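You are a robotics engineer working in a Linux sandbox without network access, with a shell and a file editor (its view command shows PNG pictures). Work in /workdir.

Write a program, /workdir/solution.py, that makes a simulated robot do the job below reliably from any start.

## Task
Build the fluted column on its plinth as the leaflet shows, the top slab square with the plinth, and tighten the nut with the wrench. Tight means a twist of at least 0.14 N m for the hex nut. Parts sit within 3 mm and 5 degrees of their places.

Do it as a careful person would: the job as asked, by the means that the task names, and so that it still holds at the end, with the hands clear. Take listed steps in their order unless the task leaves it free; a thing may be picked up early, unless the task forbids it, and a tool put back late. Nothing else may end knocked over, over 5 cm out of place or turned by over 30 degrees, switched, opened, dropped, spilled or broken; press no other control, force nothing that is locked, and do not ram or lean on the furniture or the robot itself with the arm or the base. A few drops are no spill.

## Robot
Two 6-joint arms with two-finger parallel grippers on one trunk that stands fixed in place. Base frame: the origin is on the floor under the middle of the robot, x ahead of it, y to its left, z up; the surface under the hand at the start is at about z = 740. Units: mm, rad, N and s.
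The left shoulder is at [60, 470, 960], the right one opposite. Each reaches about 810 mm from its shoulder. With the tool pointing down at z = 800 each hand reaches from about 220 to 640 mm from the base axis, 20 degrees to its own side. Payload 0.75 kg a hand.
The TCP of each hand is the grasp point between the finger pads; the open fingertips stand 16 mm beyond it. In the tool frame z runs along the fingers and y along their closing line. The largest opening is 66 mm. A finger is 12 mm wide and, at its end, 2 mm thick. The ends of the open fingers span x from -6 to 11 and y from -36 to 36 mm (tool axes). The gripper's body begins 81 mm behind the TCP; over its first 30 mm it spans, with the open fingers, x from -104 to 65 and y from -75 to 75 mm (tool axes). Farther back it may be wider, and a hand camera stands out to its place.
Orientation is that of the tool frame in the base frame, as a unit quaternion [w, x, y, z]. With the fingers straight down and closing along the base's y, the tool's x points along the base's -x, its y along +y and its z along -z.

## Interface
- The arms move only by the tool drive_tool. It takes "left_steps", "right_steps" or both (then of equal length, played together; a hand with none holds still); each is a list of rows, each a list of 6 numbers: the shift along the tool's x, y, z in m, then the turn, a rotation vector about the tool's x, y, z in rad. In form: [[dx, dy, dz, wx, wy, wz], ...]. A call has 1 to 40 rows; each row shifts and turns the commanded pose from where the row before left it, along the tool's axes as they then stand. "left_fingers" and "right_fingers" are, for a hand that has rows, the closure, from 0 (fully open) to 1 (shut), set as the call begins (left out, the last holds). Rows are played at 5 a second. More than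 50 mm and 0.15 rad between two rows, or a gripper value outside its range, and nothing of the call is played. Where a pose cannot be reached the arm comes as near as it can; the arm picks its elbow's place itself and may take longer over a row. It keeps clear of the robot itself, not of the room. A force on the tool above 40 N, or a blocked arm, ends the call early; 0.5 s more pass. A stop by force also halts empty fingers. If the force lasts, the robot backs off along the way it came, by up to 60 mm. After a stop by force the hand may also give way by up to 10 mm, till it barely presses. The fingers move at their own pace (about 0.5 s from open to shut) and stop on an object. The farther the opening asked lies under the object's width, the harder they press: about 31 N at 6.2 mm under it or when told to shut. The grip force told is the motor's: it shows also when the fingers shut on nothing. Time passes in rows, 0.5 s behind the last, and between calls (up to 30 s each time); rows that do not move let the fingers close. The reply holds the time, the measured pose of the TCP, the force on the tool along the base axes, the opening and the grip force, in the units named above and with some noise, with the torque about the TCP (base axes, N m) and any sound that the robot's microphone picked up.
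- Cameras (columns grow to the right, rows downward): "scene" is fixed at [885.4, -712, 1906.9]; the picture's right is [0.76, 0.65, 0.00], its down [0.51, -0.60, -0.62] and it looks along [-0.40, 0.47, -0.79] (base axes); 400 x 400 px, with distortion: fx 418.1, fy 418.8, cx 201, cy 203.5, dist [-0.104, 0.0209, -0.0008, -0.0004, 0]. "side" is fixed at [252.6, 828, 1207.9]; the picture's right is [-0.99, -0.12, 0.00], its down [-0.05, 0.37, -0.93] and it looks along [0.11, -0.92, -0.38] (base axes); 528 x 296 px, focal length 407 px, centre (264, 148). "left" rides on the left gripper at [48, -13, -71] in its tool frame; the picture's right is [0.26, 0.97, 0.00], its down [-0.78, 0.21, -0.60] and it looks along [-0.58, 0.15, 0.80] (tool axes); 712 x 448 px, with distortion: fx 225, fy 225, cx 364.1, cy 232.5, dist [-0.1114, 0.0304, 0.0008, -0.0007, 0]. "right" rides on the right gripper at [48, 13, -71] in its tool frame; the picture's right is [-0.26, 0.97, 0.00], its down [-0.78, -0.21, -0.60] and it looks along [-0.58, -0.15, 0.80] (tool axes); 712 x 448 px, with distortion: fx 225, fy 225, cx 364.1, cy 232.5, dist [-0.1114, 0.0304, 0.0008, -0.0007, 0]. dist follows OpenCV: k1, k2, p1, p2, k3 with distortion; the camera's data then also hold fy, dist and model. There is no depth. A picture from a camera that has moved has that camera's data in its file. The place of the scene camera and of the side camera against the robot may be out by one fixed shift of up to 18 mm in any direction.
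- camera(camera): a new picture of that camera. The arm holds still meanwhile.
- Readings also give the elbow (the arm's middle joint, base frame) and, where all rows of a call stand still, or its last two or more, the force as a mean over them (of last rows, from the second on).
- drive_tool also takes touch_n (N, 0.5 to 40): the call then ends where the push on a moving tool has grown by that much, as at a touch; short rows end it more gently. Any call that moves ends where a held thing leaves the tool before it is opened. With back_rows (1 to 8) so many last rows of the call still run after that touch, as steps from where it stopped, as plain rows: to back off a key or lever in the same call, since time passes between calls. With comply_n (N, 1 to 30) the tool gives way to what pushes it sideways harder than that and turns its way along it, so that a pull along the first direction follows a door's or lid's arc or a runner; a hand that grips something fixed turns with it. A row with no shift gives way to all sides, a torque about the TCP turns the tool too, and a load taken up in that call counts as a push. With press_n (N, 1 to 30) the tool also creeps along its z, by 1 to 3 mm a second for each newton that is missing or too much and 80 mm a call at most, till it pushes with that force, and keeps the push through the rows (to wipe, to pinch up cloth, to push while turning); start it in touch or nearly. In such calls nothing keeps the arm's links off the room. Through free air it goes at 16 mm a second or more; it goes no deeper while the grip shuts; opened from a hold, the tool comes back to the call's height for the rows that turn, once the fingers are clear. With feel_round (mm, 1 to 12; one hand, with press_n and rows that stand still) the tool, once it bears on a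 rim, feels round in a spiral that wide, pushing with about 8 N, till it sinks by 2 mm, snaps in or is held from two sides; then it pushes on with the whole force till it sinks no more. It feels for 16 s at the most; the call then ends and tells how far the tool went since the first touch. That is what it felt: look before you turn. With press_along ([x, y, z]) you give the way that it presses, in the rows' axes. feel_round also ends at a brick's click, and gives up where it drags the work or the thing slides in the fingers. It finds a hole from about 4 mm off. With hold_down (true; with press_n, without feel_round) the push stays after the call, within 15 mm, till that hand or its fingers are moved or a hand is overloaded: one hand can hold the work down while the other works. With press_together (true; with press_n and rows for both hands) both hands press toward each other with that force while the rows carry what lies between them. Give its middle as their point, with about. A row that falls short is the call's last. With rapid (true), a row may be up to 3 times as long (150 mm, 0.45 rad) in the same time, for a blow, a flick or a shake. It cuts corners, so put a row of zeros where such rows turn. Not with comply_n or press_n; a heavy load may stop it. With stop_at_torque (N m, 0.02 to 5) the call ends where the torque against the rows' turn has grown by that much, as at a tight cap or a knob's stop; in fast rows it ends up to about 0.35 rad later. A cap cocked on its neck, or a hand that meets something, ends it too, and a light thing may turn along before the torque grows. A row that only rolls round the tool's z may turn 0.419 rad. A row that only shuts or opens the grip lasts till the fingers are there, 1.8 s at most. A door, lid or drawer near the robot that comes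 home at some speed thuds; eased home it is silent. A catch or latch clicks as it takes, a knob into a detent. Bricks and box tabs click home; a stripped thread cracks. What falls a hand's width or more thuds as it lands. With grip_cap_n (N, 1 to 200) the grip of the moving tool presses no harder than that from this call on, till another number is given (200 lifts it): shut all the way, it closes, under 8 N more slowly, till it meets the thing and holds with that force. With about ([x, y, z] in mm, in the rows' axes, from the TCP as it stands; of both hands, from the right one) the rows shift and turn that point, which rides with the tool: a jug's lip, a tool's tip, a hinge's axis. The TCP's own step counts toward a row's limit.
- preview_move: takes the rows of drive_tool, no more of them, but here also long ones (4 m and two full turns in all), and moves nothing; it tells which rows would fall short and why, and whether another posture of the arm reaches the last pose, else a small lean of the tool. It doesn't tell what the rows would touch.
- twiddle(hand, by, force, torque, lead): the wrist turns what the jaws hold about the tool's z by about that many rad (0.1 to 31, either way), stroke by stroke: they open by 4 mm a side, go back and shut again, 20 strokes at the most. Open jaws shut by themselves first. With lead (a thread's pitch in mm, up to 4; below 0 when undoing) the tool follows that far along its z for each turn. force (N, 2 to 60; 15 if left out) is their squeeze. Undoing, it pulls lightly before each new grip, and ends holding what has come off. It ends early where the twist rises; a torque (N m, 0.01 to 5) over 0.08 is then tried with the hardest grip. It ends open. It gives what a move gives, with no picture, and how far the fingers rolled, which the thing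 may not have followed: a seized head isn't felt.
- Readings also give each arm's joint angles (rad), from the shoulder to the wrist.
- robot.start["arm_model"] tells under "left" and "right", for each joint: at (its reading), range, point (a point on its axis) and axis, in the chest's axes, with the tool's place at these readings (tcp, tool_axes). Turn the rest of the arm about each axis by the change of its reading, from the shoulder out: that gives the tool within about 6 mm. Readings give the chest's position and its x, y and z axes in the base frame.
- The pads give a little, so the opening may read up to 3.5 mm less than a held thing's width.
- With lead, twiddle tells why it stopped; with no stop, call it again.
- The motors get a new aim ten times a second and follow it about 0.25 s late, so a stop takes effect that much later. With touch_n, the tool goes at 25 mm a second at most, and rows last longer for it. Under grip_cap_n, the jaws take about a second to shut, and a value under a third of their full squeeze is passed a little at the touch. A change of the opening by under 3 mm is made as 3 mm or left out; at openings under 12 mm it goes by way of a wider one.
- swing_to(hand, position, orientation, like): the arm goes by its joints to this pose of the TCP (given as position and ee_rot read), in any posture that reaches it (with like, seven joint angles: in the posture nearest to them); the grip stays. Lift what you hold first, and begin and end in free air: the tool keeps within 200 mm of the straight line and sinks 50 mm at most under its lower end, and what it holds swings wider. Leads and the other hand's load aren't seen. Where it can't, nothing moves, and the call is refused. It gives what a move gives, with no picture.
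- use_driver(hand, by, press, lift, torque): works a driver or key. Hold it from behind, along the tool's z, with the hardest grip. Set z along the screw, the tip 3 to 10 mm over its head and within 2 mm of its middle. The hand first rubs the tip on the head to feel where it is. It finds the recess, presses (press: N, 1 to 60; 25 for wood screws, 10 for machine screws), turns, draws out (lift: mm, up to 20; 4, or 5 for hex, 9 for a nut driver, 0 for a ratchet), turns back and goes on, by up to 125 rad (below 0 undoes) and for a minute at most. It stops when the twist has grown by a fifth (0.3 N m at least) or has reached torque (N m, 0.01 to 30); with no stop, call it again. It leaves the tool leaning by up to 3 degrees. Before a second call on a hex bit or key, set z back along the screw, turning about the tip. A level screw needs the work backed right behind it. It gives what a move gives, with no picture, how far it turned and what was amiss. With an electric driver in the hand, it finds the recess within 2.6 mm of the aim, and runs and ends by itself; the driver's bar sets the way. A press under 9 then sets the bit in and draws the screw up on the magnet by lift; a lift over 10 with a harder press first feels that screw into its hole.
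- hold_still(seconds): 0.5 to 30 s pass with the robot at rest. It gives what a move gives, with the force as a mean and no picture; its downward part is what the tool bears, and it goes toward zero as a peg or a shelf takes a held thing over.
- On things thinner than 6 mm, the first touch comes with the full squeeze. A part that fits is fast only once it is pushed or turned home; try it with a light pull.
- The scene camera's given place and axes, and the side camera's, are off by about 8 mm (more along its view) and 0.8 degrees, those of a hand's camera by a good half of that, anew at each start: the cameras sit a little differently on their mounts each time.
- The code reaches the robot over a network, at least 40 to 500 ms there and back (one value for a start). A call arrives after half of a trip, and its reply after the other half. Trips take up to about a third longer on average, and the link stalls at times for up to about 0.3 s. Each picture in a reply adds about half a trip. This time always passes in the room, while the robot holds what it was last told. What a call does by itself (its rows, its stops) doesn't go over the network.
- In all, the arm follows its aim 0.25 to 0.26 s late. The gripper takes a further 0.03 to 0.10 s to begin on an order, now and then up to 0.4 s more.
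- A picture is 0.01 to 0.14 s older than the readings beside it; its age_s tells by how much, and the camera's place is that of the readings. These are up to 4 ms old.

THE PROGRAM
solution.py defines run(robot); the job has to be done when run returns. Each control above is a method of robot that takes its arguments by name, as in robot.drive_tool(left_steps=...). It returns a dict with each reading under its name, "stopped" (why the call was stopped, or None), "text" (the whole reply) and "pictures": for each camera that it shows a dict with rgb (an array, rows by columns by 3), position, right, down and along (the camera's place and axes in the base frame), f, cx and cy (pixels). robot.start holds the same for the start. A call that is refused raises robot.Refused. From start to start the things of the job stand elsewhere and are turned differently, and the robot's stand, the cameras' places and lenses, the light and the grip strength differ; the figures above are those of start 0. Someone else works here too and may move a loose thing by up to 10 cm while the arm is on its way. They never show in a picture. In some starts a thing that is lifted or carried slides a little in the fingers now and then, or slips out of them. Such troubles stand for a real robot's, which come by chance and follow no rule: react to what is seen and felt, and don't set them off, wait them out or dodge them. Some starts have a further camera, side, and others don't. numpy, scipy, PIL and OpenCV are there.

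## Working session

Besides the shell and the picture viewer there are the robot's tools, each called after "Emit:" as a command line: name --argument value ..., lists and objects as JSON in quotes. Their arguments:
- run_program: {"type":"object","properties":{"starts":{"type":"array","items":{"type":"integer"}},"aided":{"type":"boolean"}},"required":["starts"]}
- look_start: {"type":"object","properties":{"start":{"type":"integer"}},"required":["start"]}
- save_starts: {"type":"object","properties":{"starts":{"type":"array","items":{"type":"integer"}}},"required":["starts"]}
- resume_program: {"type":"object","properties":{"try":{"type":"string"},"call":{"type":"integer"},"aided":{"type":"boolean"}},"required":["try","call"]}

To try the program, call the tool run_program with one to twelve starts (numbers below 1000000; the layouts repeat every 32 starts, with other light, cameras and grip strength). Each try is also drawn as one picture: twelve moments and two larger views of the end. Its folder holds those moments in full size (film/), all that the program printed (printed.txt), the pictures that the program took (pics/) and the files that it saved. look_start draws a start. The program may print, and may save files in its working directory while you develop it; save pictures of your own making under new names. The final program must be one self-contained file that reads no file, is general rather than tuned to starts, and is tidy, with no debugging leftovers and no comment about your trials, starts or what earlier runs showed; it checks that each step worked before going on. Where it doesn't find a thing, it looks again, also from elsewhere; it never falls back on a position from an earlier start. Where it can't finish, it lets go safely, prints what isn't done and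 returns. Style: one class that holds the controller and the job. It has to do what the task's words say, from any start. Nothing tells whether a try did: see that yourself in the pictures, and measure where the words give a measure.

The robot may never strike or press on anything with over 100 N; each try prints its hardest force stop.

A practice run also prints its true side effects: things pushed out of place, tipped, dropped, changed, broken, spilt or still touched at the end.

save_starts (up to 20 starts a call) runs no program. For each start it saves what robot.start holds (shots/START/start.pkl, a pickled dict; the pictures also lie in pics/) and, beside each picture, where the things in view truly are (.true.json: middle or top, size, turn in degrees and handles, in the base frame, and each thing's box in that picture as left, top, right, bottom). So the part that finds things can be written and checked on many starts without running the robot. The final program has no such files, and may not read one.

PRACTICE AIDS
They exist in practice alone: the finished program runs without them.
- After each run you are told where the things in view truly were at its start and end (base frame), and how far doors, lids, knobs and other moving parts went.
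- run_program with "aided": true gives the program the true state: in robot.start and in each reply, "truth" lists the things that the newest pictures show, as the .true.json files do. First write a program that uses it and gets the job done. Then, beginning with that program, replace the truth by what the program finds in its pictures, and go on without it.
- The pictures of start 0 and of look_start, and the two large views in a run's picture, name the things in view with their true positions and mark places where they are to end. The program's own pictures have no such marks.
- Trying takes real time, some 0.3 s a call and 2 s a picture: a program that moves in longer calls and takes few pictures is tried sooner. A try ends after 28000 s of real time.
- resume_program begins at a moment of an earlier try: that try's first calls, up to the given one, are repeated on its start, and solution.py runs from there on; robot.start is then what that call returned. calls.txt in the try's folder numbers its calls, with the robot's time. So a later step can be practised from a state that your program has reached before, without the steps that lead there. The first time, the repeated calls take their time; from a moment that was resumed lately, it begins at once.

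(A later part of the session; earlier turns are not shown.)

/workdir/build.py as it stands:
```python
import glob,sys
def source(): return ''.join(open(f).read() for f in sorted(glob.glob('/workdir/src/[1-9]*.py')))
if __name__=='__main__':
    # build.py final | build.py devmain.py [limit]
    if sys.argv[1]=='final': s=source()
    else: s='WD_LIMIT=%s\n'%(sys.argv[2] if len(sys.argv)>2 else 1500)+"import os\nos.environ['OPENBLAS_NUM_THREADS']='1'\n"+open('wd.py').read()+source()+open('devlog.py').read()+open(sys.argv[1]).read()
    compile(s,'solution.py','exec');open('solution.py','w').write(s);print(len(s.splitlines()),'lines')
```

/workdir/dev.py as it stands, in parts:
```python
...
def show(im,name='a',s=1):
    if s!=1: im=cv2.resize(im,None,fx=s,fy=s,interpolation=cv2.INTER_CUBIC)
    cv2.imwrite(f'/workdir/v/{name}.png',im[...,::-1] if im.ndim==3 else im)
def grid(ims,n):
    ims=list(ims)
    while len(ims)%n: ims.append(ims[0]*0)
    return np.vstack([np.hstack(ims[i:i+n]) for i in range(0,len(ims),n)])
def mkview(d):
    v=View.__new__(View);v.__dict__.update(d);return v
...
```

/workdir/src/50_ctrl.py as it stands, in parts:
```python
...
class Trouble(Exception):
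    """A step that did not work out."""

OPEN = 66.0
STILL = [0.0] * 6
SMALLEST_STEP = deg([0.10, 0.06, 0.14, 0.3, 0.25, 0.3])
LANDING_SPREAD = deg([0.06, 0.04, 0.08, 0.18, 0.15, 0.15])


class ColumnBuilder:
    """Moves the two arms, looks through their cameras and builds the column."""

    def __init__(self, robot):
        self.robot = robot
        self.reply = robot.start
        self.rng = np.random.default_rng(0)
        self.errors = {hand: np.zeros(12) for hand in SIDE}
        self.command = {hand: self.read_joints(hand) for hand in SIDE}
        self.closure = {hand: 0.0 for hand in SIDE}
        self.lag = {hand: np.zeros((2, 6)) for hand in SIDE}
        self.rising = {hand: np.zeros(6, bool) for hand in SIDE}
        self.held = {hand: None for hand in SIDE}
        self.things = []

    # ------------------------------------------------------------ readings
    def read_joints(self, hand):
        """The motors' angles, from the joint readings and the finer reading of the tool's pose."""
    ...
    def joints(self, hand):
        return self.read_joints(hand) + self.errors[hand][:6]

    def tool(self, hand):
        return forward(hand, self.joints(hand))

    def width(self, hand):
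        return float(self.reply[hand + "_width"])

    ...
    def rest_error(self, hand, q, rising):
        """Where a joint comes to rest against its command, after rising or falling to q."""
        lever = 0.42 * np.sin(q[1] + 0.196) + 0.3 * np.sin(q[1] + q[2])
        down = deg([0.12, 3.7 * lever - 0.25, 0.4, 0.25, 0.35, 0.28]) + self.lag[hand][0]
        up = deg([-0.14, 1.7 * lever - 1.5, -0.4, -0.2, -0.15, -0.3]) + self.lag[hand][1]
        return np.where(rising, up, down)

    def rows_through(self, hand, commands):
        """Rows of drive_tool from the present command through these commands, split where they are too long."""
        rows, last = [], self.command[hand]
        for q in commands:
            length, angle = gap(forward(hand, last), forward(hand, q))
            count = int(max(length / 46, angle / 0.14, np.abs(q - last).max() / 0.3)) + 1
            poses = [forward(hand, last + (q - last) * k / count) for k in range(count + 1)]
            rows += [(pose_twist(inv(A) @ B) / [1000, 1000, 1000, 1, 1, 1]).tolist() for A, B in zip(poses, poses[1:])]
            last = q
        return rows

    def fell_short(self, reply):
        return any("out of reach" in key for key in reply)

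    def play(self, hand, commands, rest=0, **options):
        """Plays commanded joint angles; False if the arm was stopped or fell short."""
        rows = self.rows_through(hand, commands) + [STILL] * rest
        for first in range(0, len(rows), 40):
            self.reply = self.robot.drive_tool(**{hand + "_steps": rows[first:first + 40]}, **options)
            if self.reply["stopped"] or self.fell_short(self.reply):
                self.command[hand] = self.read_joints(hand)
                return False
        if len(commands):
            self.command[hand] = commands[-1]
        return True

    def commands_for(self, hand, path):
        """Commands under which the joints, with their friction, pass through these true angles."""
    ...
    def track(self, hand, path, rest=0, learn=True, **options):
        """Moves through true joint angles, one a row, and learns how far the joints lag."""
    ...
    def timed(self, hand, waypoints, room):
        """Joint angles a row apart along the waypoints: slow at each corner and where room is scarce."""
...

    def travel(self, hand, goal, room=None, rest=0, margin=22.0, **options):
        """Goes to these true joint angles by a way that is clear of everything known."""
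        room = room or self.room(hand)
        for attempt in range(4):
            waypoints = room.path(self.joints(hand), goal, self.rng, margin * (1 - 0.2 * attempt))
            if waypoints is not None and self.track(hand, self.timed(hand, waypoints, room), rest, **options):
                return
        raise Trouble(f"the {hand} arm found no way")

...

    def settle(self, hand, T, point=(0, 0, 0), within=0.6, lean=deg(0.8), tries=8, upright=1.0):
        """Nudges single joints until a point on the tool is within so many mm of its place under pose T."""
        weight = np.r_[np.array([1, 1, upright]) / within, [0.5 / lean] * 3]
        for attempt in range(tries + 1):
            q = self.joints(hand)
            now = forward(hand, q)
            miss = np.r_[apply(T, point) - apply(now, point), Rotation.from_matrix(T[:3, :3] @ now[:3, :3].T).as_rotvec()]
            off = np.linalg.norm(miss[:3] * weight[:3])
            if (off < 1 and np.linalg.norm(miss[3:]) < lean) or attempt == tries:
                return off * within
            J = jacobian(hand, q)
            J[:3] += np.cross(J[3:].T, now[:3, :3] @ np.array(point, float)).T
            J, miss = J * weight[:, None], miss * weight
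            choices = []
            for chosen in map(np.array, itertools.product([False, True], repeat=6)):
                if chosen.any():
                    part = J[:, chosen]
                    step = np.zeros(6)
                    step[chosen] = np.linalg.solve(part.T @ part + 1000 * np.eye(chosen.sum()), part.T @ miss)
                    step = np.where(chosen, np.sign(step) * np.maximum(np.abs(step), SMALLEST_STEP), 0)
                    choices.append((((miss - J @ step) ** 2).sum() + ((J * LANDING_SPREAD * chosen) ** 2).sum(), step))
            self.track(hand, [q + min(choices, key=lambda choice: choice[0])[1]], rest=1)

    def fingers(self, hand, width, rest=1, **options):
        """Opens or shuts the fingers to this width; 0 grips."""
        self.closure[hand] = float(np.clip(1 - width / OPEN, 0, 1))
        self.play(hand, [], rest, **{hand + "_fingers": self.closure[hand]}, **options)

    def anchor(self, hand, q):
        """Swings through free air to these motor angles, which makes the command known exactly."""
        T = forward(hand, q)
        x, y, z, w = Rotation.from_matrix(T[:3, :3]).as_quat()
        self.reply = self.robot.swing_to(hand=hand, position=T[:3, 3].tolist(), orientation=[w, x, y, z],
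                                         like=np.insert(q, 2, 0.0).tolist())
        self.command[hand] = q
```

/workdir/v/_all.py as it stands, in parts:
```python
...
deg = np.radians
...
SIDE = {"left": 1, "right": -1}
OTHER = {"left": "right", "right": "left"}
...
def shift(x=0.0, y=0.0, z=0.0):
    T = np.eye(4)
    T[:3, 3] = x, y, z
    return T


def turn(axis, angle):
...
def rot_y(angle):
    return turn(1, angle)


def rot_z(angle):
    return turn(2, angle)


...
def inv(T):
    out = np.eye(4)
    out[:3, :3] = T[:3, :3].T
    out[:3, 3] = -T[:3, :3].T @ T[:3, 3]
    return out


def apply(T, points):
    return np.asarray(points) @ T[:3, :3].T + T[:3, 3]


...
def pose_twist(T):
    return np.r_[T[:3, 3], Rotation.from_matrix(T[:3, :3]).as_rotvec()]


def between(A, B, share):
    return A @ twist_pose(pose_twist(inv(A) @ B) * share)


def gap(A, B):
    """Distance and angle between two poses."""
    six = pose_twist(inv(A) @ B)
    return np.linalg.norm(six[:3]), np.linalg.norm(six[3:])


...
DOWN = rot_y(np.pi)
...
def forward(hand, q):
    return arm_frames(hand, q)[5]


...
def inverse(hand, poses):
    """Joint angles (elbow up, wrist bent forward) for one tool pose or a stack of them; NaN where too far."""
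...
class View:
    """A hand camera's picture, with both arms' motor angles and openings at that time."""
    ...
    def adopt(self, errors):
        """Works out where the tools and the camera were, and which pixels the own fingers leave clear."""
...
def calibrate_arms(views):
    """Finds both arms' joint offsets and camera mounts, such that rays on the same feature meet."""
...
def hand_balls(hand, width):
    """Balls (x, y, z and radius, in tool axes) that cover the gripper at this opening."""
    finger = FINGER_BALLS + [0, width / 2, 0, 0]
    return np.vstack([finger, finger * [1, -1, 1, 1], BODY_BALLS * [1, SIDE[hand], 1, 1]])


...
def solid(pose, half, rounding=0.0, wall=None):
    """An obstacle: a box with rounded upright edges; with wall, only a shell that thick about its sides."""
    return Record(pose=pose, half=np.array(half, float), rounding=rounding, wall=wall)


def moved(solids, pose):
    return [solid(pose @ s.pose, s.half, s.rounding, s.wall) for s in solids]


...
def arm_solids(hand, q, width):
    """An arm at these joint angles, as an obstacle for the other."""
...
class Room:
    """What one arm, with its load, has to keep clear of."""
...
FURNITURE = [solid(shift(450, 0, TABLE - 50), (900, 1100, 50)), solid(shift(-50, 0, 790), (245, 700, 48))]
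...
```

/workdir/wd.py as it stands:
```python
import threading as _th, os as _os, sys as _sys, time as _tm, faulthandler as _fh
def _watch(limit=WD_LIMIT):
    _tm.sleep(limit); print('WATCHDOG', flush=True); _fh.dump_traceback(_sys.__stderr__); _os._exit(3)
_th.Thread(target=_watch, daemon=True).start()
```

```bash
cd /workdir && python3 - <<'E'
s=open('src/50_ctrl.py').read()
s=s.replace('OPEN = 66.0\n','')
s=s.replace('''LANDING_SPREAD = deg([0.06, 0.04, 0.08, 0.18, 0.15, 0.15])
''','''LANDING_SPREAD = deg([0.06, 0.04, 0.08, 0.18, 0.15, 0.15])
# Poses of the left hand, mirrored for the right: x, y, z, the way it leans, how far, and its roll (degrees).
PARK = (300, 400, 1100, -15, 15, 0)
SURVEY = [(260, 570, 1050, -75, 35, 75), (460, 520, 1110, 120, 0, 135), (370, 440, 1070, 90, 15, -180),
          (520, 80, 1080, -90, 50, 0), (260, 160, 1080, -15, 55, 180), (250, 70, 1060, -15, 5, 15),
          (620, 220, 1070, -45, 30, 180), (580, 480, 1080, -60, 30, -135), (550, 480, 1080, -75, 65, 180),
          (390, 350, 1110, -30, 40, 180)]
UNSEEN = [solid(shift(450, 0, 850), (900, 1100, 110)), solid(shift(800, 0, 850), (230, 1100, 165))]


def posture(hand, x, y, z, way, lean, roll):
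    s = SIDE[hand]
    return inverse(hand, shift(x, y * s, z) @ rot_z(deg(way) * s) @ rot_y(-deg(lean)) @ rot_z(deg(roll) * s) @ DOWN)
''')
s=s.replace('''        self.closure = {hand: 0.0 for hand in SIDE}
''','''        self.adrift = {hand: True for hand in SIDE}
''')
s=s.replace('''        self.things = []
''','''        self.parts, self.fixtures = [], UNSEEN
''')
s=s.replace('''    def fell_short(self, reply):
        return any("out of reach" in key for key in reply)

''','')
s=s.replace('''            if self.reply["stopped"] or self.fell_short(self.reply):
                self.command[hand] = self.read_joints(hand)
''','''            if self.reply["stopped"] or any("out of reach" in key for key in self.reply):
                self.command[hand], self.adrift[hand] = self.read_joints(hand), True
''')
a=s.index('    def travel(');b=s.index('    def settle(')
s=s[:a]+'''    def solids(self, hand, without=None):
        """Everything that this hand may run into."""
        other = OTHER[hand]
        solids = FURNITURE + self.fixtures + arm_solids(other, self.joints(other), self.width(other))
        for part in self.parts:
            if part is not without and part is not self.held[hand]:
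                solids += moved(part.kind.solids, self.tool(other) @ part.in_hand if part is self.held[other] else part.pose)
        return solids

    def room(self, hand):
        balls, load = hand_balls(hand, self.width(hand)), self.held[hand]
        if load:
            balls = np.vstack([balls, np.c_[apply(load.in_hand, load.kind.balls[:, :3]), load.kind.balls[:, 3]]])
        return Room(hand, balls, self.solids(hand))

    def allowed(self, hand, path):
        """Whether the robot itself would follow these true joint angles."""
        picks = path[::-(-len(path) // 38)] + path[-1:]
        poses = [forward(hand, q) for q in [self.command[hand]] + self.commands_for(hand, picks)[0]]
        return "every row is in reach" in self.robot.preview_move(**{hand + "_steps": rows_between(poses)})

    def travel(self, hand, goal, rest=2):
        """Goes to these true joint angles by a way that is clear of everything known."""
        for margin in 28, 36, 18, 10:
            if self.adrift[hand]:
                self.anchor(hand)
            room = self.room(hand)
            waypoints = room.path(self.joints(hand), goal, self.rng, margin)
            path = self.timed(hand, waypoints, room) if waypoints else None
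            if path and self.allowed(hand, path):
                if self.track(hand, path, rest):
                    return
                raise Trouble(f"the {hand} arm was stopped on its way: {self.reply['stopped']}")
        raise Trouble(f"the {hand} arm found no way")

    def park(self, hand):
        if np.abs(self.joints(hand) - posture(hand, *PARK)).max() > 0.1:
            self.travel(hand, posture(hand, *PARK), rest=0)

    def slide(self, hand, *poses, speed=8.0, rest=0, **options):
        """Moves the tool straight from pose to pose, speed mm a row; False if it was stopped on the way."""
        way = [self.tool(hand)]
        for T in poses:
            length, angle = gap(way[-1], T)
            count = int(max(length / speed, angle / (0.012 * speed))) + 1
            shares = np.linspace(0, 1, count + 1)[1:]
            if count > 2:
                shares = np.r_[shares[:-1], 1 - 0.35 / count, 1]
            way += [between(way[-1], T, share) for share in shares]
        path = inverse(hand, np.array(way))
        if np.isnan(path).any() or np.abs(np.diff(path, axis=0)).max() > 1.5:
            raise Trouble(f"the {hand} arm cannot reach that far")
        return self.track(hand, list(path[1:]), rest, **options)

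'''+s[b:]
a=s.index('    def fingers(')
s=s[:a]+'''    def fingers(self, hand, width, rest=1, **options):
        """Opens or shuts the fingers to this width; 0 grips."""
        self.play(hand, [], rest, **{hand + "_fingers": float(np.clip(1 - width / OPEN, 0, 1))}, **options)

    def anchor(self, hand):
        """Swings to where the arm already is, which makes its command known exactly."""
        q = self.read_joints(hand)
        q = q - self.rest_error(hand, q, np.zeros(6, bool))
        T = forward(hand, q)
        x, y, z, w = Rotation.from_matrix(T[:3, :3]).as_quat()
        self.reply = self.robot.swing_to(hand=hand, position=T[:3, 3].tolist(), orientation=[w, x, y, z],
                                         like=np.insert(q, 2, 0.0).tolist())
        self.command[hand], self.adrift[hand] = q, False

    # ------------------------------------------------------------ looking

    def picture(self, hand):
        shot = self.robot.camera(camera=hand)["pictures"][hand]
        return View(hand, shot, {h: self.read_joints(h) for h in SIDE}, {h: self.width(h) for h in SIDE}, self.errors)

    def tour(self, stops):
        """Pictures of the whole table from above, by each hand in turn."""
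        views = []
        for hand in SIDE:
            self.park(OTHER[hand])
            for stop in stops:
                try:
                    self.travel(hand, posture(hand, *stop))
                except Trouble:
                    continue
                views.append(self.picture(hand))
            self.park(hand)
        return views

    def calibrate(self):
        for hand in SIDE:
            self.slide(hand, shift(z=max(1075 - self.tool(hand)[2, 3], 5)) @ self.tool(hand), speed=25)
        views = self.tour(SURVEY)
        self.errors, agreeing = calibrate_arms(views)
        if agreeing < 300:
            raise Trouble("the pictures do not tell how the arms stand")
        for view in views:
            view.adopt(self.errors)
        return views
'''
s=s.replace('''            rows += [(pose_twist(inv(A) @ B) / [1000, 1000, 1000, 1, 1, 1]).tolist() for A, B in zip(poses, poses[1:])]
''','''            rows += rows_between(poses)
''')
s=s.replace('''class ColumnBuilder:''','''def rows_between(poses):
    return [(pose_twist(inv(A) @ B) / [1000, 1000, 1000, 1, 1, 1]).tolist() for A, B in zip(poses, poses[1:])]


class ColumnBuilder:''')
s=s.replace("            way += [between(way[-1], T, share) for share in shares]","            way += [between(way[-1], T, share) for share in shares]")
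open('src/50_ctrl.py','w').write(s)
E
cat > devlog.py <<'E'

import pickle,time,traceback
np.set_printoptions(precision=2,suppress=True,linewidth=170)
class Counted:
    def __init__(s,robot,n=0): s._r=robot;s.n=n;s.start=robot.start;s.Refused=robot.Refused;s.truth=robot.start.get('truth');s.t=robot.start.get('t',0)
    def __getattr__(s,k):
        f=getattr(s._r,k)
        def g(**a):
            s.n+=1;o=f(**a);s.t=o.get('t',s.t)
            if o.get('stopped') or any('out of reach' in k or 'fall short' in k for k in o): print('   !! call',s.n,k,o.get('stopped'),[k_+': '+str(o[k_])[:150] for k_ in o if 'reach' in k_ or 'short' in k_])
            for k_ in o:
                if 'sound' in k_ or 'heard' in k_: print('   ~~ call',s.n,k_,o[k_])
            if 'truth' in o: s.truth=o['truth']
            return o
        return g
def pack(views): return [{k:x for k,x in v.__dict__.items() if k not in('tones','clear')} for v in views]
E
cat > x8.py <<'E'
def run(robot):
    r=Counted(robot);b=ColumnBuilder(r)
    try:
        ca=calibrate_arms
        def spy(v):
            pickle.dump((pack(v),robot.start['truth']),open('survey.pkl','wb'));t=time.process_time();o=ca(v);print('views',len(v),'inliers',o[1],'cpu',time.process_time()-t);return o
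        globals()['calibrate_arms']=spy
        V=b.calibrate();print(r.n,r.t,time.process_time())
        pickle.dump((pack(V),robot.start['truth'],b.errors),open('survey.pkl','wb'))
    except Exception: traceback.print_exc()
E
python3 build.py x8.py 900
```

```text
1049 lines
```

Emit:
run_program --starts '[0,4]' --aided true

```text
start 0: the program ran to its end; ended at 123 s after 70 calls; force stops 0; side effects: none; picture: runs/008_start0/film.png
truly, at the start (base frame, mm): fluted stave middle [342.0, 331.0, 821.0], turned -73.0 degrees; fluted stave middle [689.0, 142.0, 821.0], turned -128.0 degrees; fluted stave middle [610.0, 189.0, 821.0], turned -12.0 degrees; fluted stave middle [578.0, 0.0, 821.0], turned -69.0 degrees; fluted stave middle [394.0, 120.0, 821.0], turned 58.0 degrees; fluted stave middle [589.0, 57.0, 821.0], turned -12.0 degrees; fluted stave middle [524.0, 129.0, 821.0], turned 25.0 degrees; fluted stave middle [222.0, 185.0, 821.0], turned -141.0 degrees; base ring middle [310.0, -182.0, 750.0], turned 168.0 degrees; thin neck ring middle [266.0, -355.0, 745.0], turned -161.0 degrees; flared ring middle [471.0, -191.0, 748.0], turned -154.0 degrees; square top slab middle [460.0, -406.0, 747.0], turned 33.0 degrees; steel strap middle [285.0, 40.0, 759.0], turned -90.0 degrees; hex nut middle [296.0, -43.0, 748.0], turned -85.0 degrees; spanner middle [235.0, 40.0, 759.0], turned -90.0 degrees; column plinth middle [415.0, -10.0, 845.0], turned -90.0 degrees
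truly, at the end (base frame, mm): fluted stave middle [342.0, 331.0, 821.0], turned -73.0 degrees; fluted stave middle [689.0, 142.0, 821.0], turned -128.0 degrees; fluted stave middle [610.0, 189.0, 821.0], turned -12.0 degrees; fluted stave middle [578.0, 0.0, 821.0], turned -69.0 degrees; fluted stave middle [394.0, 120.0, 821.0], turned 58.0 degrees; fluted stave middle [589.0, 57.0, 821.0], turned -12.0 degrees; fluted stave middle [524.0, 129.0, 821.0], turned 25.0 degrees; fluted stave middle [222.0, 185.0, 821.0], turned -141.0 degrees; base ring middle [310.0, -182.0, 750.0], turned 168.0 degrees; thin neck ring middle [266.0, -355.0, 745.0], turned -161.0 degrees; flared ring middle [471.0, -191.0, 748.0], turned -154.0 degrees; square top slab middle [460.0, -406.0, 747.0], turned 33.0 degrees; steel strap middle [285.0, 40.0, 759.0], turned -90.0 degrees; hex nut middle [296.0, -43.0, 748.0], turned -85.0 degrees
views 20 inliers 1631 cpu 2.922529516
70 123.0 4.340475434

start 4: the program ran to its end; ended at 103 s after 70 calls; force stops 0; side effects: none; picture: runs/008_start4/film.png
truly, at the start (base frame, mm): fluted stave middle [526.0, 84.0, 821.0], turned -7.0 degrees; fluted stave middle [418.0, 340.0, 821.0], turned -4.0 degrees; fluted stave middle [425.0, 5.0, 826.0], turned 29.0 degrees; fluted stave middle [637.0, 103.0, 821.0], turned -154.0 degrees; fluted stave middle [336.0, 15.0, 821.0], turned 95.0 degrees; fluted stave middle [635.0, 52.0, 821.0], turned 2.0 degrees; fluted stave middle [547.0, 349.0, 821.0], turned 123.0 degrees; fluted stave middle [366.0, 127.0, 821.0], turned 49.0 degrees; base ring middle [414.0, -229.0, 750.0], turned -102.0 degrees; thin neck ring middle [351.0, -346.0, 748.0], turned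 88.0 degrees; flared ring middle [632.0, -233.0, 748.0], turned 63.0 degrees; square top slab middle [624.0, -417.0, 747.0], turned 89.0 degrees; steel strap middle [364.0, -306.0, 742.0], turned 139.0 degrees; hex nut middle [427.0, -94.0, 748.0], turned -94.0 degrees; spanner middle [385.0, -10.0, 759.0], turned -90.0 degrees; column plinth middle [565.0, -60.0, 845.0], turned -90.0 degrees
truly, at the end (base frame, mm): fluted stave middle [526.0, 84.0, 821.0], turned -7.0 degrees; fluted stave middle [418.0, 340.0, 821.0], turned -4.0 degrees; fluted stave middle [425.0, 5.0, 826.0], turned 29.0 degrees; fluted stave middle [637.0, 103.0, 821.0], turned -154.0 degrees; fluted stave middle [336.0, 15.0, 821.0], turned 95.0 degrees; fluted stave middle [635.0, 52.0, 821.0], turned 2.0 degrees; fluted stave middle [547.0, 349.0, 821.0], turned 123.0 degrees; fluted stave middle [366.0, 127.0, 821.0], turned 49.0 degrees; base ring middle [414.0, -229.0, 750.0], turned -102.0 degrees; thin neck ring middle [351.0, -346.0, 748.0], turned 88.0 degrees; flared ring middle [632.0, -233.0, 748.0], turned 63.0 degrees; square top slab middle [624.0, -417.0, 747.0], turned 89.0 degrees; steel strap middle [364.0, -306.0, 742.0], turned 139.0 degrees
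views 20 inliers 1307 cpu 2.840695534
70 102.6 4.308367996
```

Emit:
run_program --starts '[43,51,63,38,39,45,49,52]' --aided true

```text
start 43: the program ran to its end; ended at 1 s after 1 calls; force stops 0; side effects: none; picture: runs/009_start43/film.png
truly, at the start (base frame, mm): fluted stave middle [420.0, 427.0, 821.0], turned 44.0 degrees; fluted stave middle [591.0, 97.0, 821.0], turned -55.0 degrees; fluted stave middle [646.0, 360.0, 821.0], turned -107.0 degrees; fluted stave middle [443.0, 164.0, 821.0], turned -61.0 degrees; fluted stave middle [316.0, -112.0, 766.0], turned 63.0 degrees; fluted stave middle [282.0, 233.0, 821.0], turned 151.0 degrees; fluted stave middle [333.0, 379.0, 821.0], turned -55.0 degrees; fluted stave middle [438.0, 137.0, 746.0], turned -179.0 degrees; base ring middle [296.0, -157.0, 750.0], turned 7.0 degrees; thin neck ring middle [308.0, -331.0, 745.0], turned -132.0 degrees; flared ring middle [467.0, -186.0, 748.0], turned -10.0 degrees; square top slab middle [494.0, -388.0, 747.0], turned 138.0 degrees; steel strap middle [585.0, -41.0, 742.0], turned 124.0 degrees; hex nut middle [343.0, 6.0, 748.0], turned -95.0 degrees; column plinth middle [465.0, 40.0, 845.0], turned -90.0 degrees; spanner middle [295.0, 94.0, 759.0], turned -90.0 degrees
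truly, at the end (base frame, mm): fluted stave middle [420.0, 427.0, 821.0], turned 44.0 degrees; fluted stave middle [591.0, 97.0, 821.0], turned -55.0 degrees; fluted stave middle [646.0, 360.0, 821.0], turned -107.0 degrees; fluted stave middle [443.0, 164.0, 821.0], turned -61.0 degrees; fluted stave middle [316.0, -112.0, 766.0], turned 63.0 degrees; fluted stave middle [282.0, 233.0, 821.0], turned 151.0 degrees; fluted stave middle [333.0, 379.0, 821.0], turned -55.0 degrees; fluted stave middle [438.0, 137.0, 746.0], turned -179.0 degrees; base ring middle [296.0, -157.0, 750.0], turned 7.0 degrees; thin neck ring middle [308.0, -331.0, 745.0], turned -132.0 degrees; flared ring middle [467.0, -186.0, 748.0], turned -10.0 degrees; square top slab middle [494.0, -388.0, 747.0], turned 138.0 degrees; steel strap middle [585.0, -41.0, 742.0], turned 124.0 degrees; hex nut middle [343.0, 6.0, 748.0], turned -95.0 degrees; column plinth middle [465.0, 40.0, 845.0], turned -90.0 degrees; spanner middle [295.0, 94.0, 759.0], turned -90.0 degrees
Traceback (most recent call last):
  File "solution.py", line 1047, in run
    V=b.calibrate();print(r.n,r.t,time.process_time())
  File "solution.py", line 1016, in calibrate
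    self.slide(hand, shift(z=max(1075 - self.tool(hand)[2, 3], 5)) @ self.tool(hand), speed=25)
    ~~~~~~~~~~^^^^^^^^^^^^^^^^^^^^^^^^^^^^^^^^^^^^^^^^^^^^^^^^^^^^^^^^^^^^^^^^^^^^^^^^^^^^^^^^^
  File "solution.py", line 954, in slide
    raise Trouble(f"the {hand} arm cannot reach that far")
<run_path>.Trouble: the right arm cannot reach that far

start 51: the program ran to its end; ended at 113 s after 70 calls; force stops 0; side effects: none; picture: runs/009_start51/film.png
truly, at the start (base frame, mm): fluted stave middle [315.0, 219.0, 821.0], turned 34.0 degrees; fluted stave middle [284.0, 157.0, 821.0], turned -136.0 degrees; fluted stave middle [536.0, 117.0, 821.0], turned 33.0 degrees; fluted stave middle [679.0, 328.0, 821.0], turned 4.0 degrees; fluted stave middle [280.0, -181.0, 746.0], turned 136.0 degrees; fluted stave middle [683.0, 262.0, 821.0], turned 156.0 degrees; fluted stave middle [491.0, 386.0, 821.0], turned 124.0 degrees; fluted stave middle [627.0, 94.0, 821.0], turned 82.0 degrees; base ring middle [429.0, -214.0, 750.0], turned 116.0 degrees; thin neck ring middle [343.0, -411.0, 745.0], turned 34.0 degrees; flared ring middle [610.0, -212.0, 748.0], turned 177.0 degrees; square top slab middle [493.0, -404.0, 747.0], turned -172.0 degrees; steel strap middle [392.0, 63.0, 757.0], turned 97.0 degrees; hex nut middle [390.0, -12.0, 748.0], turned -91.0 degrees; spanner middle [335.0, 40.0, 759.0], turned -90.0 degrees; column plinth middle [515.0, -10.0, 845.0], turned -90.0 degrees
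truly, at the end (base frame, mm): fluted stave middle [315.0, 219.0, 821.0], turned 34.0 degrees; fluted stave middle [284.0, 157.0, 821.0], turned -136.0 degrees; fluted stave middle [536.0, 117.0, 821.0], turned 33.0 degrees; fluted stave middle [679.0, 328.0, 821.0], turned 4.0 degrees; fluted stave middle [280.0, -181.0, 746.0], turned 136.0 degrees; fluted stave middle [683.0, 262.0, 821.0], turned 156.0 degrees; fluted stave middle [491.0, 386.0, 821.0], turned 124.0 degrees; fluted stave middle [627.0, 94.0, 821.0], turned 82.0 degrees; base ring middle [429.0, -214.0, 750.0], turned 116.0 degrees; thin neck ring middle [343.0, -411.0, 745.0], turned 34.0 degrees; flared ring middle [610.0, -212.0, 748.0], turned 177.0 degrees; square top slab middle [493.0, -404.0, 747.0], turned -172.0 degrees; steel strap middle [392.0, 63.0, 757.0], turned 97.0 degrees; hex nut middle [390.0, -12.0, 748.0], turned -91.0 degrees
views 20 inliers 1603 cpu 2.9894490150000004
70 112.9 4.648156391

start 63: the program ran to its end; ended at 131 s after 70 calls; force stops 0; side effects: none; picture: runs/009_start63/film.png
truly, at the start (base frame, mm): fluted stave middle [646.0, 176.0, 821.0], turned -4.0 degrees; fluted stave middle [398.0, 181.0, 821.0], turned -83.0 degrees; fluted stave middle [620.0, 367.0, 821.0], turned -163.0 degrees; fluted stave middle [463.0, 144.0, 746.0], turned -136.0 degrees; fluted stave middle [272.0, 363.0, 821.0], turned 43.0 degrees; fluted stave middle [630.0, 109.0, 821.0], turned 28.0 degrees; fluted stave middle [452.0, 415.0, 821.0], turned 108.0 degrees; fluted stave middle [481.0, 180.0, 821.0], turned -153.0 degrees; base ring middle [302.0, -142.0, 750.0], turned 68.0 degrees; thin neck ring middle [329.0, -344.0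, 745.0], turned 6.0 degrees; flared ring middle [561.0, -177.0, 748.0], turned 155.0 degrees; square top slab middle [477.0, -340.0, 747.0], turned -70.0 degrees; steel strap middle [493.0, -81.0, 742.0], turned -18.0 degrees; hex nut middle [338.0, 7.0, 748.0], turned -85.0 degrees; spanner middle [283.0, 94.0, 759.0], turned -89.0 degrees; column plinth middle [465.0, 40.0, 845.0], turned -90.0 degrees
truly, at the end (base frame, mm): fluted stave middle [646.0, 176.0, 821.0], turned -4.0 degrees; fluted stave middle [398.0, 181.0, 821.0], turned -83.0 degrees; fluted stave middle [620.0, 367.0, 821.0], turned -163.0 degrees; fluted stave middle [463.0, 144.0, 746.0], turned -136.0 degrees; fluted stave middle [272.0, 363.0, 821.0], turned 43.0 degrees; fluted stave middle [630.0, 109.0, 821.0], turned 28.0 degrees; fluted stave middle [452.0, 415.0, 821.0], turned 108.0 degrees; fluted stave middle [481.0, 180.0, 821.0], turned -153.0 degrees; base ring middle [302.0, -142.0, 750.0], turned 68.0 degrees; thin neck ring middle [329.0, -344.0, 745.0], turned 6.0 degrees; flared ring middle [561.0, -177.0, 748.0], turned 155.0 degrees; square top slab middle [477.0, -340.0, 747.0], turned -70.0 degrees; steel strap middle [493.0, -81.0, 742.0], turned -18.0 degrees; hex nut middle [338.0, 7.0, 748.0], turned -85.0 degrees
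views 20 inliers 1673 cpu 2.742871733
70 131.2 4.349069017

start 38: the program ran to its end; ended at 109 s after 70 calls; force stops 0; side effects: none; picture: runs/009_start38/film.png
truly, at the start (base frame, mm): fluted stave middle [500.0, 107.0, 821.0], turned -117.0 degrees; fluted stave middle [426.0, 345.0, 821.0], turned -17.0 degrees; fluted stave middle [665.0, -8.0, 821.0], turned -114.0 degrees; fluted stave middle [652.0, 326.0, 821.0], turned 109.0 degrees; fluted stave middle [781.0, 202.0, 821.0], turned 171.0 degrees; fluted stave middle [639.0, 104.0, 821.0], turned 131.0 degrees; fluted stave middle [310.0, 252.0, 821.0], turned -135.0 degrees; fluted stave middle [629.0, 50.0, 821.0], turned -14.0 degrees; base ring middle [332.0, -219.0, 750.0], turned 137.0 degrees; thin neck ring middle [352.0, -402.0, 745.0], turned -102.0 degrees; flared ring middle [549.0, -193.0, 748.0], turned -143.0 degrees; square top slab middle [505.0, -376.0, 747.0], turned -164.0 degrees; steel strap middle [519.0, -228.0, 758.0], turned -120.0 degrees; hex nut middle [388.0, -28.0, 748.0], turned -80.0 degrees; spanner middle [335.0, 40.0, 759.0], turned -90.0 degrees; column plinth middle [515.0, -10.0, 845.0], turned -90.0 degrees
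truly, at the end (base frame, mm): fluted stave middle [500.0, 107.0, 821.0], turned -117.0 degrees; fluted stave middle [426.0, 345.0, 821.0], turned -17.0 degrees; fluted stave middle [665.0, -8.0, 821.0], turned -114.0 degrees; fluted stave middle [652.0, 326.0, 821.0], turned 109.0 degrees; fluted stave middle [781.0, 202.0, 821.0], turned 171.0 degrees; fluted stave middle [639.0, 104.0, 821.0], turned 131.0 degrees; fluted stave middle [310.0, 252.0, 821.0], turned -135.0 degrees; fluted stave middle [629.0, 50.0, 821.0], turned -14.0 degrees; base ring middle [332.0, -219.0, 750.0], turned 137.0 degrees; thin neck ring middle [352.0, -402.0, 745.0], turned -102.0 degrees; flared ring middle [549.0, -193.0, 748.0], turned -143.0 degrees; square top slab middle [505.0, -376.0, 747.0], turned -164.0 degrees; steel strap middle [519.0, -228.0, 758.0], turned -120.0 degrees; hex nut middle [388.0, -28.0, 748.0], turned -80.0 degrees
views 20 inliers 1701 cpu 3.0755413649999994
70 108.9 4.645805117

start 39: the program ran to its end; ended at 102 s after 70 calls; force stops 0; side effects: none; picture: runs/009_start39/film.png
truly, at the start (base frame, mm): fluted stave middle [519.0, 163.0, 821.0], turned -14.0 degrees; fluted stave middle [205.0, 219.0, 821.0], turned -71.0 degrees; fluted stave middle [518.0, 396.0, 821.0], turned 29.0 degrees; fluted stave middle [537.0, 27.0, 821.0], turned -37.0 degrees; fluted stave middle [511.0, 77.0, 821.0], turned -137.0 degrees; fluted stave middle [513.0, 344.0, 821.0], turned -146.0 degrees; fluted stave middle [277.0, 43.0, 826.0], turned 172.0 degrees; fluted stave middle [334.0, 332.0, 821.0], turned -56.0 degrees; base ring middle [240.0, -177.0, 750.0], turned -102.0 degrees; thin neck ring middle [293.0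, -384.0, 745.0], turned -10.0 degrees; flared ring middle [473.0, -205.0, 748.0], turned -109.0 degrees; square top slab middle [479.0, -460.0, 747.0], turned 84.0 degrees; steel strap middle [487.0, -170.0, 758.0], turned -109.0 degrees; hex nut middle [286.0, -55.0, 760.0], turned -99.0 degrees; column leaflet middle [726.0, -156.0, 873.0], turned -86.0 degrees; column plinth middle [415.0, -10.0, 845.0], turned -90.0 degrees
truly, at the end (base frame, mm): fluted stave middle [519.0, 163.0, 821.0], turned -14.0 degrees; fluted stave middle [205.0, 219.0, 821.0], turned -71.0 degrees; fluted stave middle [518.0, 396.0, 821.0], turned 29.0 degrees; fluted stave middle [537.0, 27.0, 821.0], turned -37.0 degrees; fluted stave middle [511.0, 77.0, 821.0], turned -137.0 degrees; fluted stave middle [513.0, 344.0, 821.0], turned -146.0 degrees; fluted stave middle [277.0, 43.0, 826.0], turned 172.0 degrees; fluted stave middle [334.0, 332.0, 821.0], turned -56.0 degrees; base ring middle [240.0, -177.0, 750.0], turned -102.0 degrees; thin neck ring middle [293.0, -384.0, 745.0], turned -10.0 degrees; flared ring middle [473.0, -205.0, 748.0], turned -109.0 degrees; square top slab middle [479.0, -460.0, 747.0], turned 84.0 degrees; steel strap middle [487.0, -170.0, 758.0], turned -109.0 degrees; hex nut middle [286.0, -55.0, 760.0], turned -99.0 degrees
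views 20 inliers 1665 cpu 2.7779097230000005
70 102.2 4.428217102

start 45: the program ran to its end; ended at 123 s after 70 calls; force stops 0; side effects: none; picture: runs/009_start45/film.png
truly, at the start (base frame, mm): fluted stave middle [645.0, 225.0, 821.0], turned -12.0 degrees; fluted stave middle [455.0, 154.0, 821.0], turned -54.0 degrees; fluted stave middle [268.0, 354.0, 821.0], turned 12.0 degrees; fluted stave middle [589.0, 89.0, 821.0], turned 133.0 degrees; fluted stave middle [263.0, 293.0, 821.0], turned 91.0 degrees; fluted stave middle [599.0, 140.0, 821.0], turned -82.0 degrees; fluted stave middle [582.0, 21.0, 821.0], turned -17.0 degrees; fluted stave middle [501.0, 157.0, 821.0], turned 147.0 degrees; base ring middle [332.0, -173.0, 750.0], turned 19.0 degrees; thin neck ring middle [338.0, -399.0, 745.0], turned -77.0 degrees; flared ring middle [481.0, -161.0, 748.0], turned -176.0 degrees; square top slab middle [510.0, -393.0, 747.0], turned -79.0 degrees; steel strap middle [350.0, 147.0, 756.0], turned -99.0 degrees; hex nut middle [331.0, 16.0, 748.0], turned -81.0 degrees; spanner middle [285.0, 90.0, 759.0], turned -90.0 degrees; column plinth middle [465.0, 40.0, 845.0], turned -90.0 degrees
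truly, at the end (base frame, mm): fluted stave middle [645.0, 225.0, 821.0], turned -12.0 degrees; fluted stave middle [455.0, 154.0, 821.0], turned -54.0 degrees; fluted stave middle [268.0, 354.0, 821.0], turned 12.0 degrees; fluted stave middle [589.0, 89.0, 821.0], turned 133.0 degrees; fluted stave middle [263.0, 293.0, 821.0], turned 91.0 degrees; fluted stave middle [599.0, 140.0, 821.0], turned -82.0 degrees; fluted stave middle [582.0, 21.0, 821.0], turned -17.0 degrees; fluted stave middle [501.0, 157.0, 821.0], turned 147.0 degrees; base ring middle [332.0, -173.0, 750.0], turned 19.0 degrees; thin neck ring middle [338.0, -399.0, 745.0], turned -77.0 degrees; flared ring middle [481.0, -161.0, 748.0], turned -176.0 degrees; square top slab middle [510.0, -393.0, 747.0], turned -79.0 degrees; steel strap middle [350.0, 147.0, 756.0], turned -99.0 degrees; hex nut middle [331.0, 16.0, 748.0], turned -81.0 degrees
views 20 inliers 1826 cpu 2.9801875740000003
70 123.2 4.694282453

start 49: the program ran to its end; ended at 2 s after 1 calls; force stops 0; side effects: none; picture: runs/009_start49/film.png
truly, at the start (base frame, mm): fluted stave middle [410.0, 232.0, 821.0], turned -73.0 degrees; fluted stave middle [598.0, 348.0, 821.0], turned -6.0 degrees; fluted stave middle [500.0, 174.0, 821.0], turned -71.0 degrees; fluted stave middle [641.0, 174.0, 821.0], turned 176.0 degrees; fluted stave middle [236.0, 303.0, 821.0], turned -50.0 degrees; fluted stave middle [484.0, 231.0, 821.0], turned -3.0 degrees; fluted stave middle [383.0, 448.0, 821.0], turned 102.0 degrees; fluted stave middle [305.0, 450.0, 821.0], turned -160.0 degrees; base ring middle [341.0, -92.0, 750.0], turned 14.0 degrees; thin neck ring middle [348.0, -346.0, 745.0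], turned 49.0 degrees; flared ring middle [537.0, -97.0, 748.0], turned 88.0 degrees; square top slab middle [531.0, -238.0, 747.0], turned 177.0 degrees; steel strap middle [579.0, 154.0, 742.0], turned 76.0 degrees; hex nut middle [338.0, 56.0, 752.0], turned -106.0 degrees; spanner middle [292.0, 123.0, 759.0], turned -88.0 degrees; column plinth middle [465.0, 90.0, 845.0], turned -90.0 degrees
truly, at the end (base frame, mm): fluted stave middle [410.0, 232.0, 821.0], turned -73.0 degrees; fluted stave middle [598.0, 348.0, 821.0], turned -6.0 degrees; fluted stave middle [500.0, 174.0, 821.0], turned -71.0 degrees; fluted stave middle [641.0, 174.0, 821.0], turned 176.0 degrees; fluted stave middle [236.0, 303.0, 821.0], turned -50.0 degrees; fluted stave middle [484.0, 231.0, 821.0], turned -3.0 degrees; fluted stave middle [383.0, 448.0, 821.0], turned 102.0 degrees; fluted stave middle [305.0, 450.0, 821.0], turned -160.0 degrees; base ring middle [341.0, -92.0, 750.0], turned 14.0 degrees; thin neck ring middle [348.0, -346.0, 745.0], turned 49.0 degrees; flared ring middle [537.0, -97.0, 748.0], turned 88.0 degrees; square top slab middle [531.0, -238.0, 747.0], turned 177.0 degrees; steel strap middle [579.0, 154.0, 742.0], turned 76.0 degrees; hex nut middle [338.0, 56.0, 752.0], turned -106.0 degrees; spanner middle [292.0, 123.0, 759.0], turned -88.0 degrees; column plinth middle [465.0, 90.0, 845.0], turned -90.0 degrees
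Traceback (most recent call last):
  File "solution.py", line 1047, in run
    V=b.calibrate();print(r.n,r.t,time.process_time())
  File "solution.py", line 1016, in calibrate
    self.slide(hand, shift(z=max(1075 - self.tool(hand)[2, 3], 5)) @ self.tool(hand), speed=25)
    ~~~~~~~~~~^^^^^^^^^^^^^^^^^^^^^^^^^^^^^^^^^^^^^^^^^^^^^^^^^^^^^^^^^^^^^^^^^^^^^^^^^^^^^^^^^
  File "solution.py", line 954, in slide
    raise Trouble(f"the {hand} arm cannot reach that far")
<run_path>.Trouble: the right arm cannot reach that far

start 52: the program ran to its end; ended at 104 s after 70 calls; force stops 0; side effects: none; picture: runs/009_start52/film.png
truly, at the start (base frame, mm): fluted stave middle [591.0, 68.0, 821.0], turned 159.0 degrees; fluted stave middle [334.0, -36.0, 826.0], turned 108.0 degrees; fluted stave middle [400.0, 23.0, 821.0], turned 83.0 degrees; fluted stave middle [390.0, 250.0, 821.0], turned -142.0 degrees; fluted stave middle [275.0, 111.0, 821.0], turned -29.0 degrees; fluted stave middle [554.0, 13.0, 821.0], turned -48.0 degrees; fluted stave middle [460.0, 34.0, 821.0], turned 92.0 degrees; fluted stave middle [682.0, 131.0, 821.0], turned -131.0 degrees; base ring middle [294.0, -279.0, 750.0], turned -73.0 degrees; thin neck ring middle [317.0, -439.0, 745.0], turned 93.0 degrees; flared ring middle [503.0, -322.0, 748.0], turned 39.0 degrees; square top slab middle [480.0, -526.0, 747.0], turned -39.0 degrees; steel strap middle [453.0, -205.0, 742.0], turned 1.0 degrees; hex nut middle [335.0, -155.0, 760.0], turned -90.0 degrees; spanner middle [285.0, -60.0, 759.0], turned -90.0 degrees; column plinth middle [465.0, -110.0, 845.0], turned -90.0 degrees
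truly, at the end (base frame, mm): fluted stave middle [591.0, 68.0, 821.0], turned 159.0 degrees; fluted stave middle [334.0, -36.0, 826.0], turned 108.0 degrees; fluted stave middle [400.0, 23.0, 821.0], turned 83.0 degrees; fluted stave middle [390.0, 250.0, 821.0], turned -142.0 degrees; fluted stave middle [275.0, 111.0, 821.0], turned -29.0 degrees; fluted stave middle [554.0, 13.0, 821.0], turned -48.0 degrees; fluted stave middle [460.0, 34.0, 821.0], turned 92.0 degrees; fluted stave middle [682.0, 131.0, 821.0], turned -131.0 degrees; base ring middle [294.0, -279.0, 750.0], turned -73.0 degrees; thin neck ring middle [317.0, -439.0, 745.0], turned 93.0 degrees; flared ring middle [503.0, -322.0, 748.0], turned 39.0 degrees; square top slab middle [480.0, -526.0, 747.0], turned -39.0 degrees; steel strap middle [453.0, -205.0, 742.0], turned 1.0 degrees; hex nut middle [335.0, -155.0, 760.0], turned -90.0 degrees
views 20 inliers 1464 cpu 2.97694743
70 103.5 4.638058133
```

```bash
cd /workdir && cat >> dev.py <<'E'
def survey(run):
    D,truth,E=pickle.load(open(glob.glob(f'/workdir/runs/*_start{run}/survey.pkl')[0] if isinstance(run,int) else f'/workdir/runs/{run}/survey.pkl','rb'));V=[mkview(d) for d in D]
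    for v in V: v.adopt(E)
    return V,truth,E
SURV=[0,4,43,51,63,38,39,45,49,52]
E
cat > t13.py <<'E'
from dev import *
V,truth,E=survey(43)
show(grid([np.where(v.clear[...,None],v.rgb,v.rgb//2+[60,0,0]).astype(np.uint8) for v in V],4),'a',0.7)
E
python3 t13.py
```

```text
Traceback (most recent call last):
  File "/workdir/t13.py", line 2, in <module>
    V,truth,E=survey(43)
              ~~~~~~^^^^
  File "/workdir/dev.py", line 44, in survey
    D,truth,E=pickle.load(open(glob.glob(f'/workdir/runs/*_start{run}/survey.pkl')[0] if isinstance(run,int) else f'/workdir/runs/{run}/survey.pkl','rb'));V=[mkview(d) for d in D]
                               ~~~~~~~~~~~~~~~~~~~~~~~~~~~~~~~~~~~~~~~~~~~~~~~~~~~^^^
IndexError: list index out of range
```

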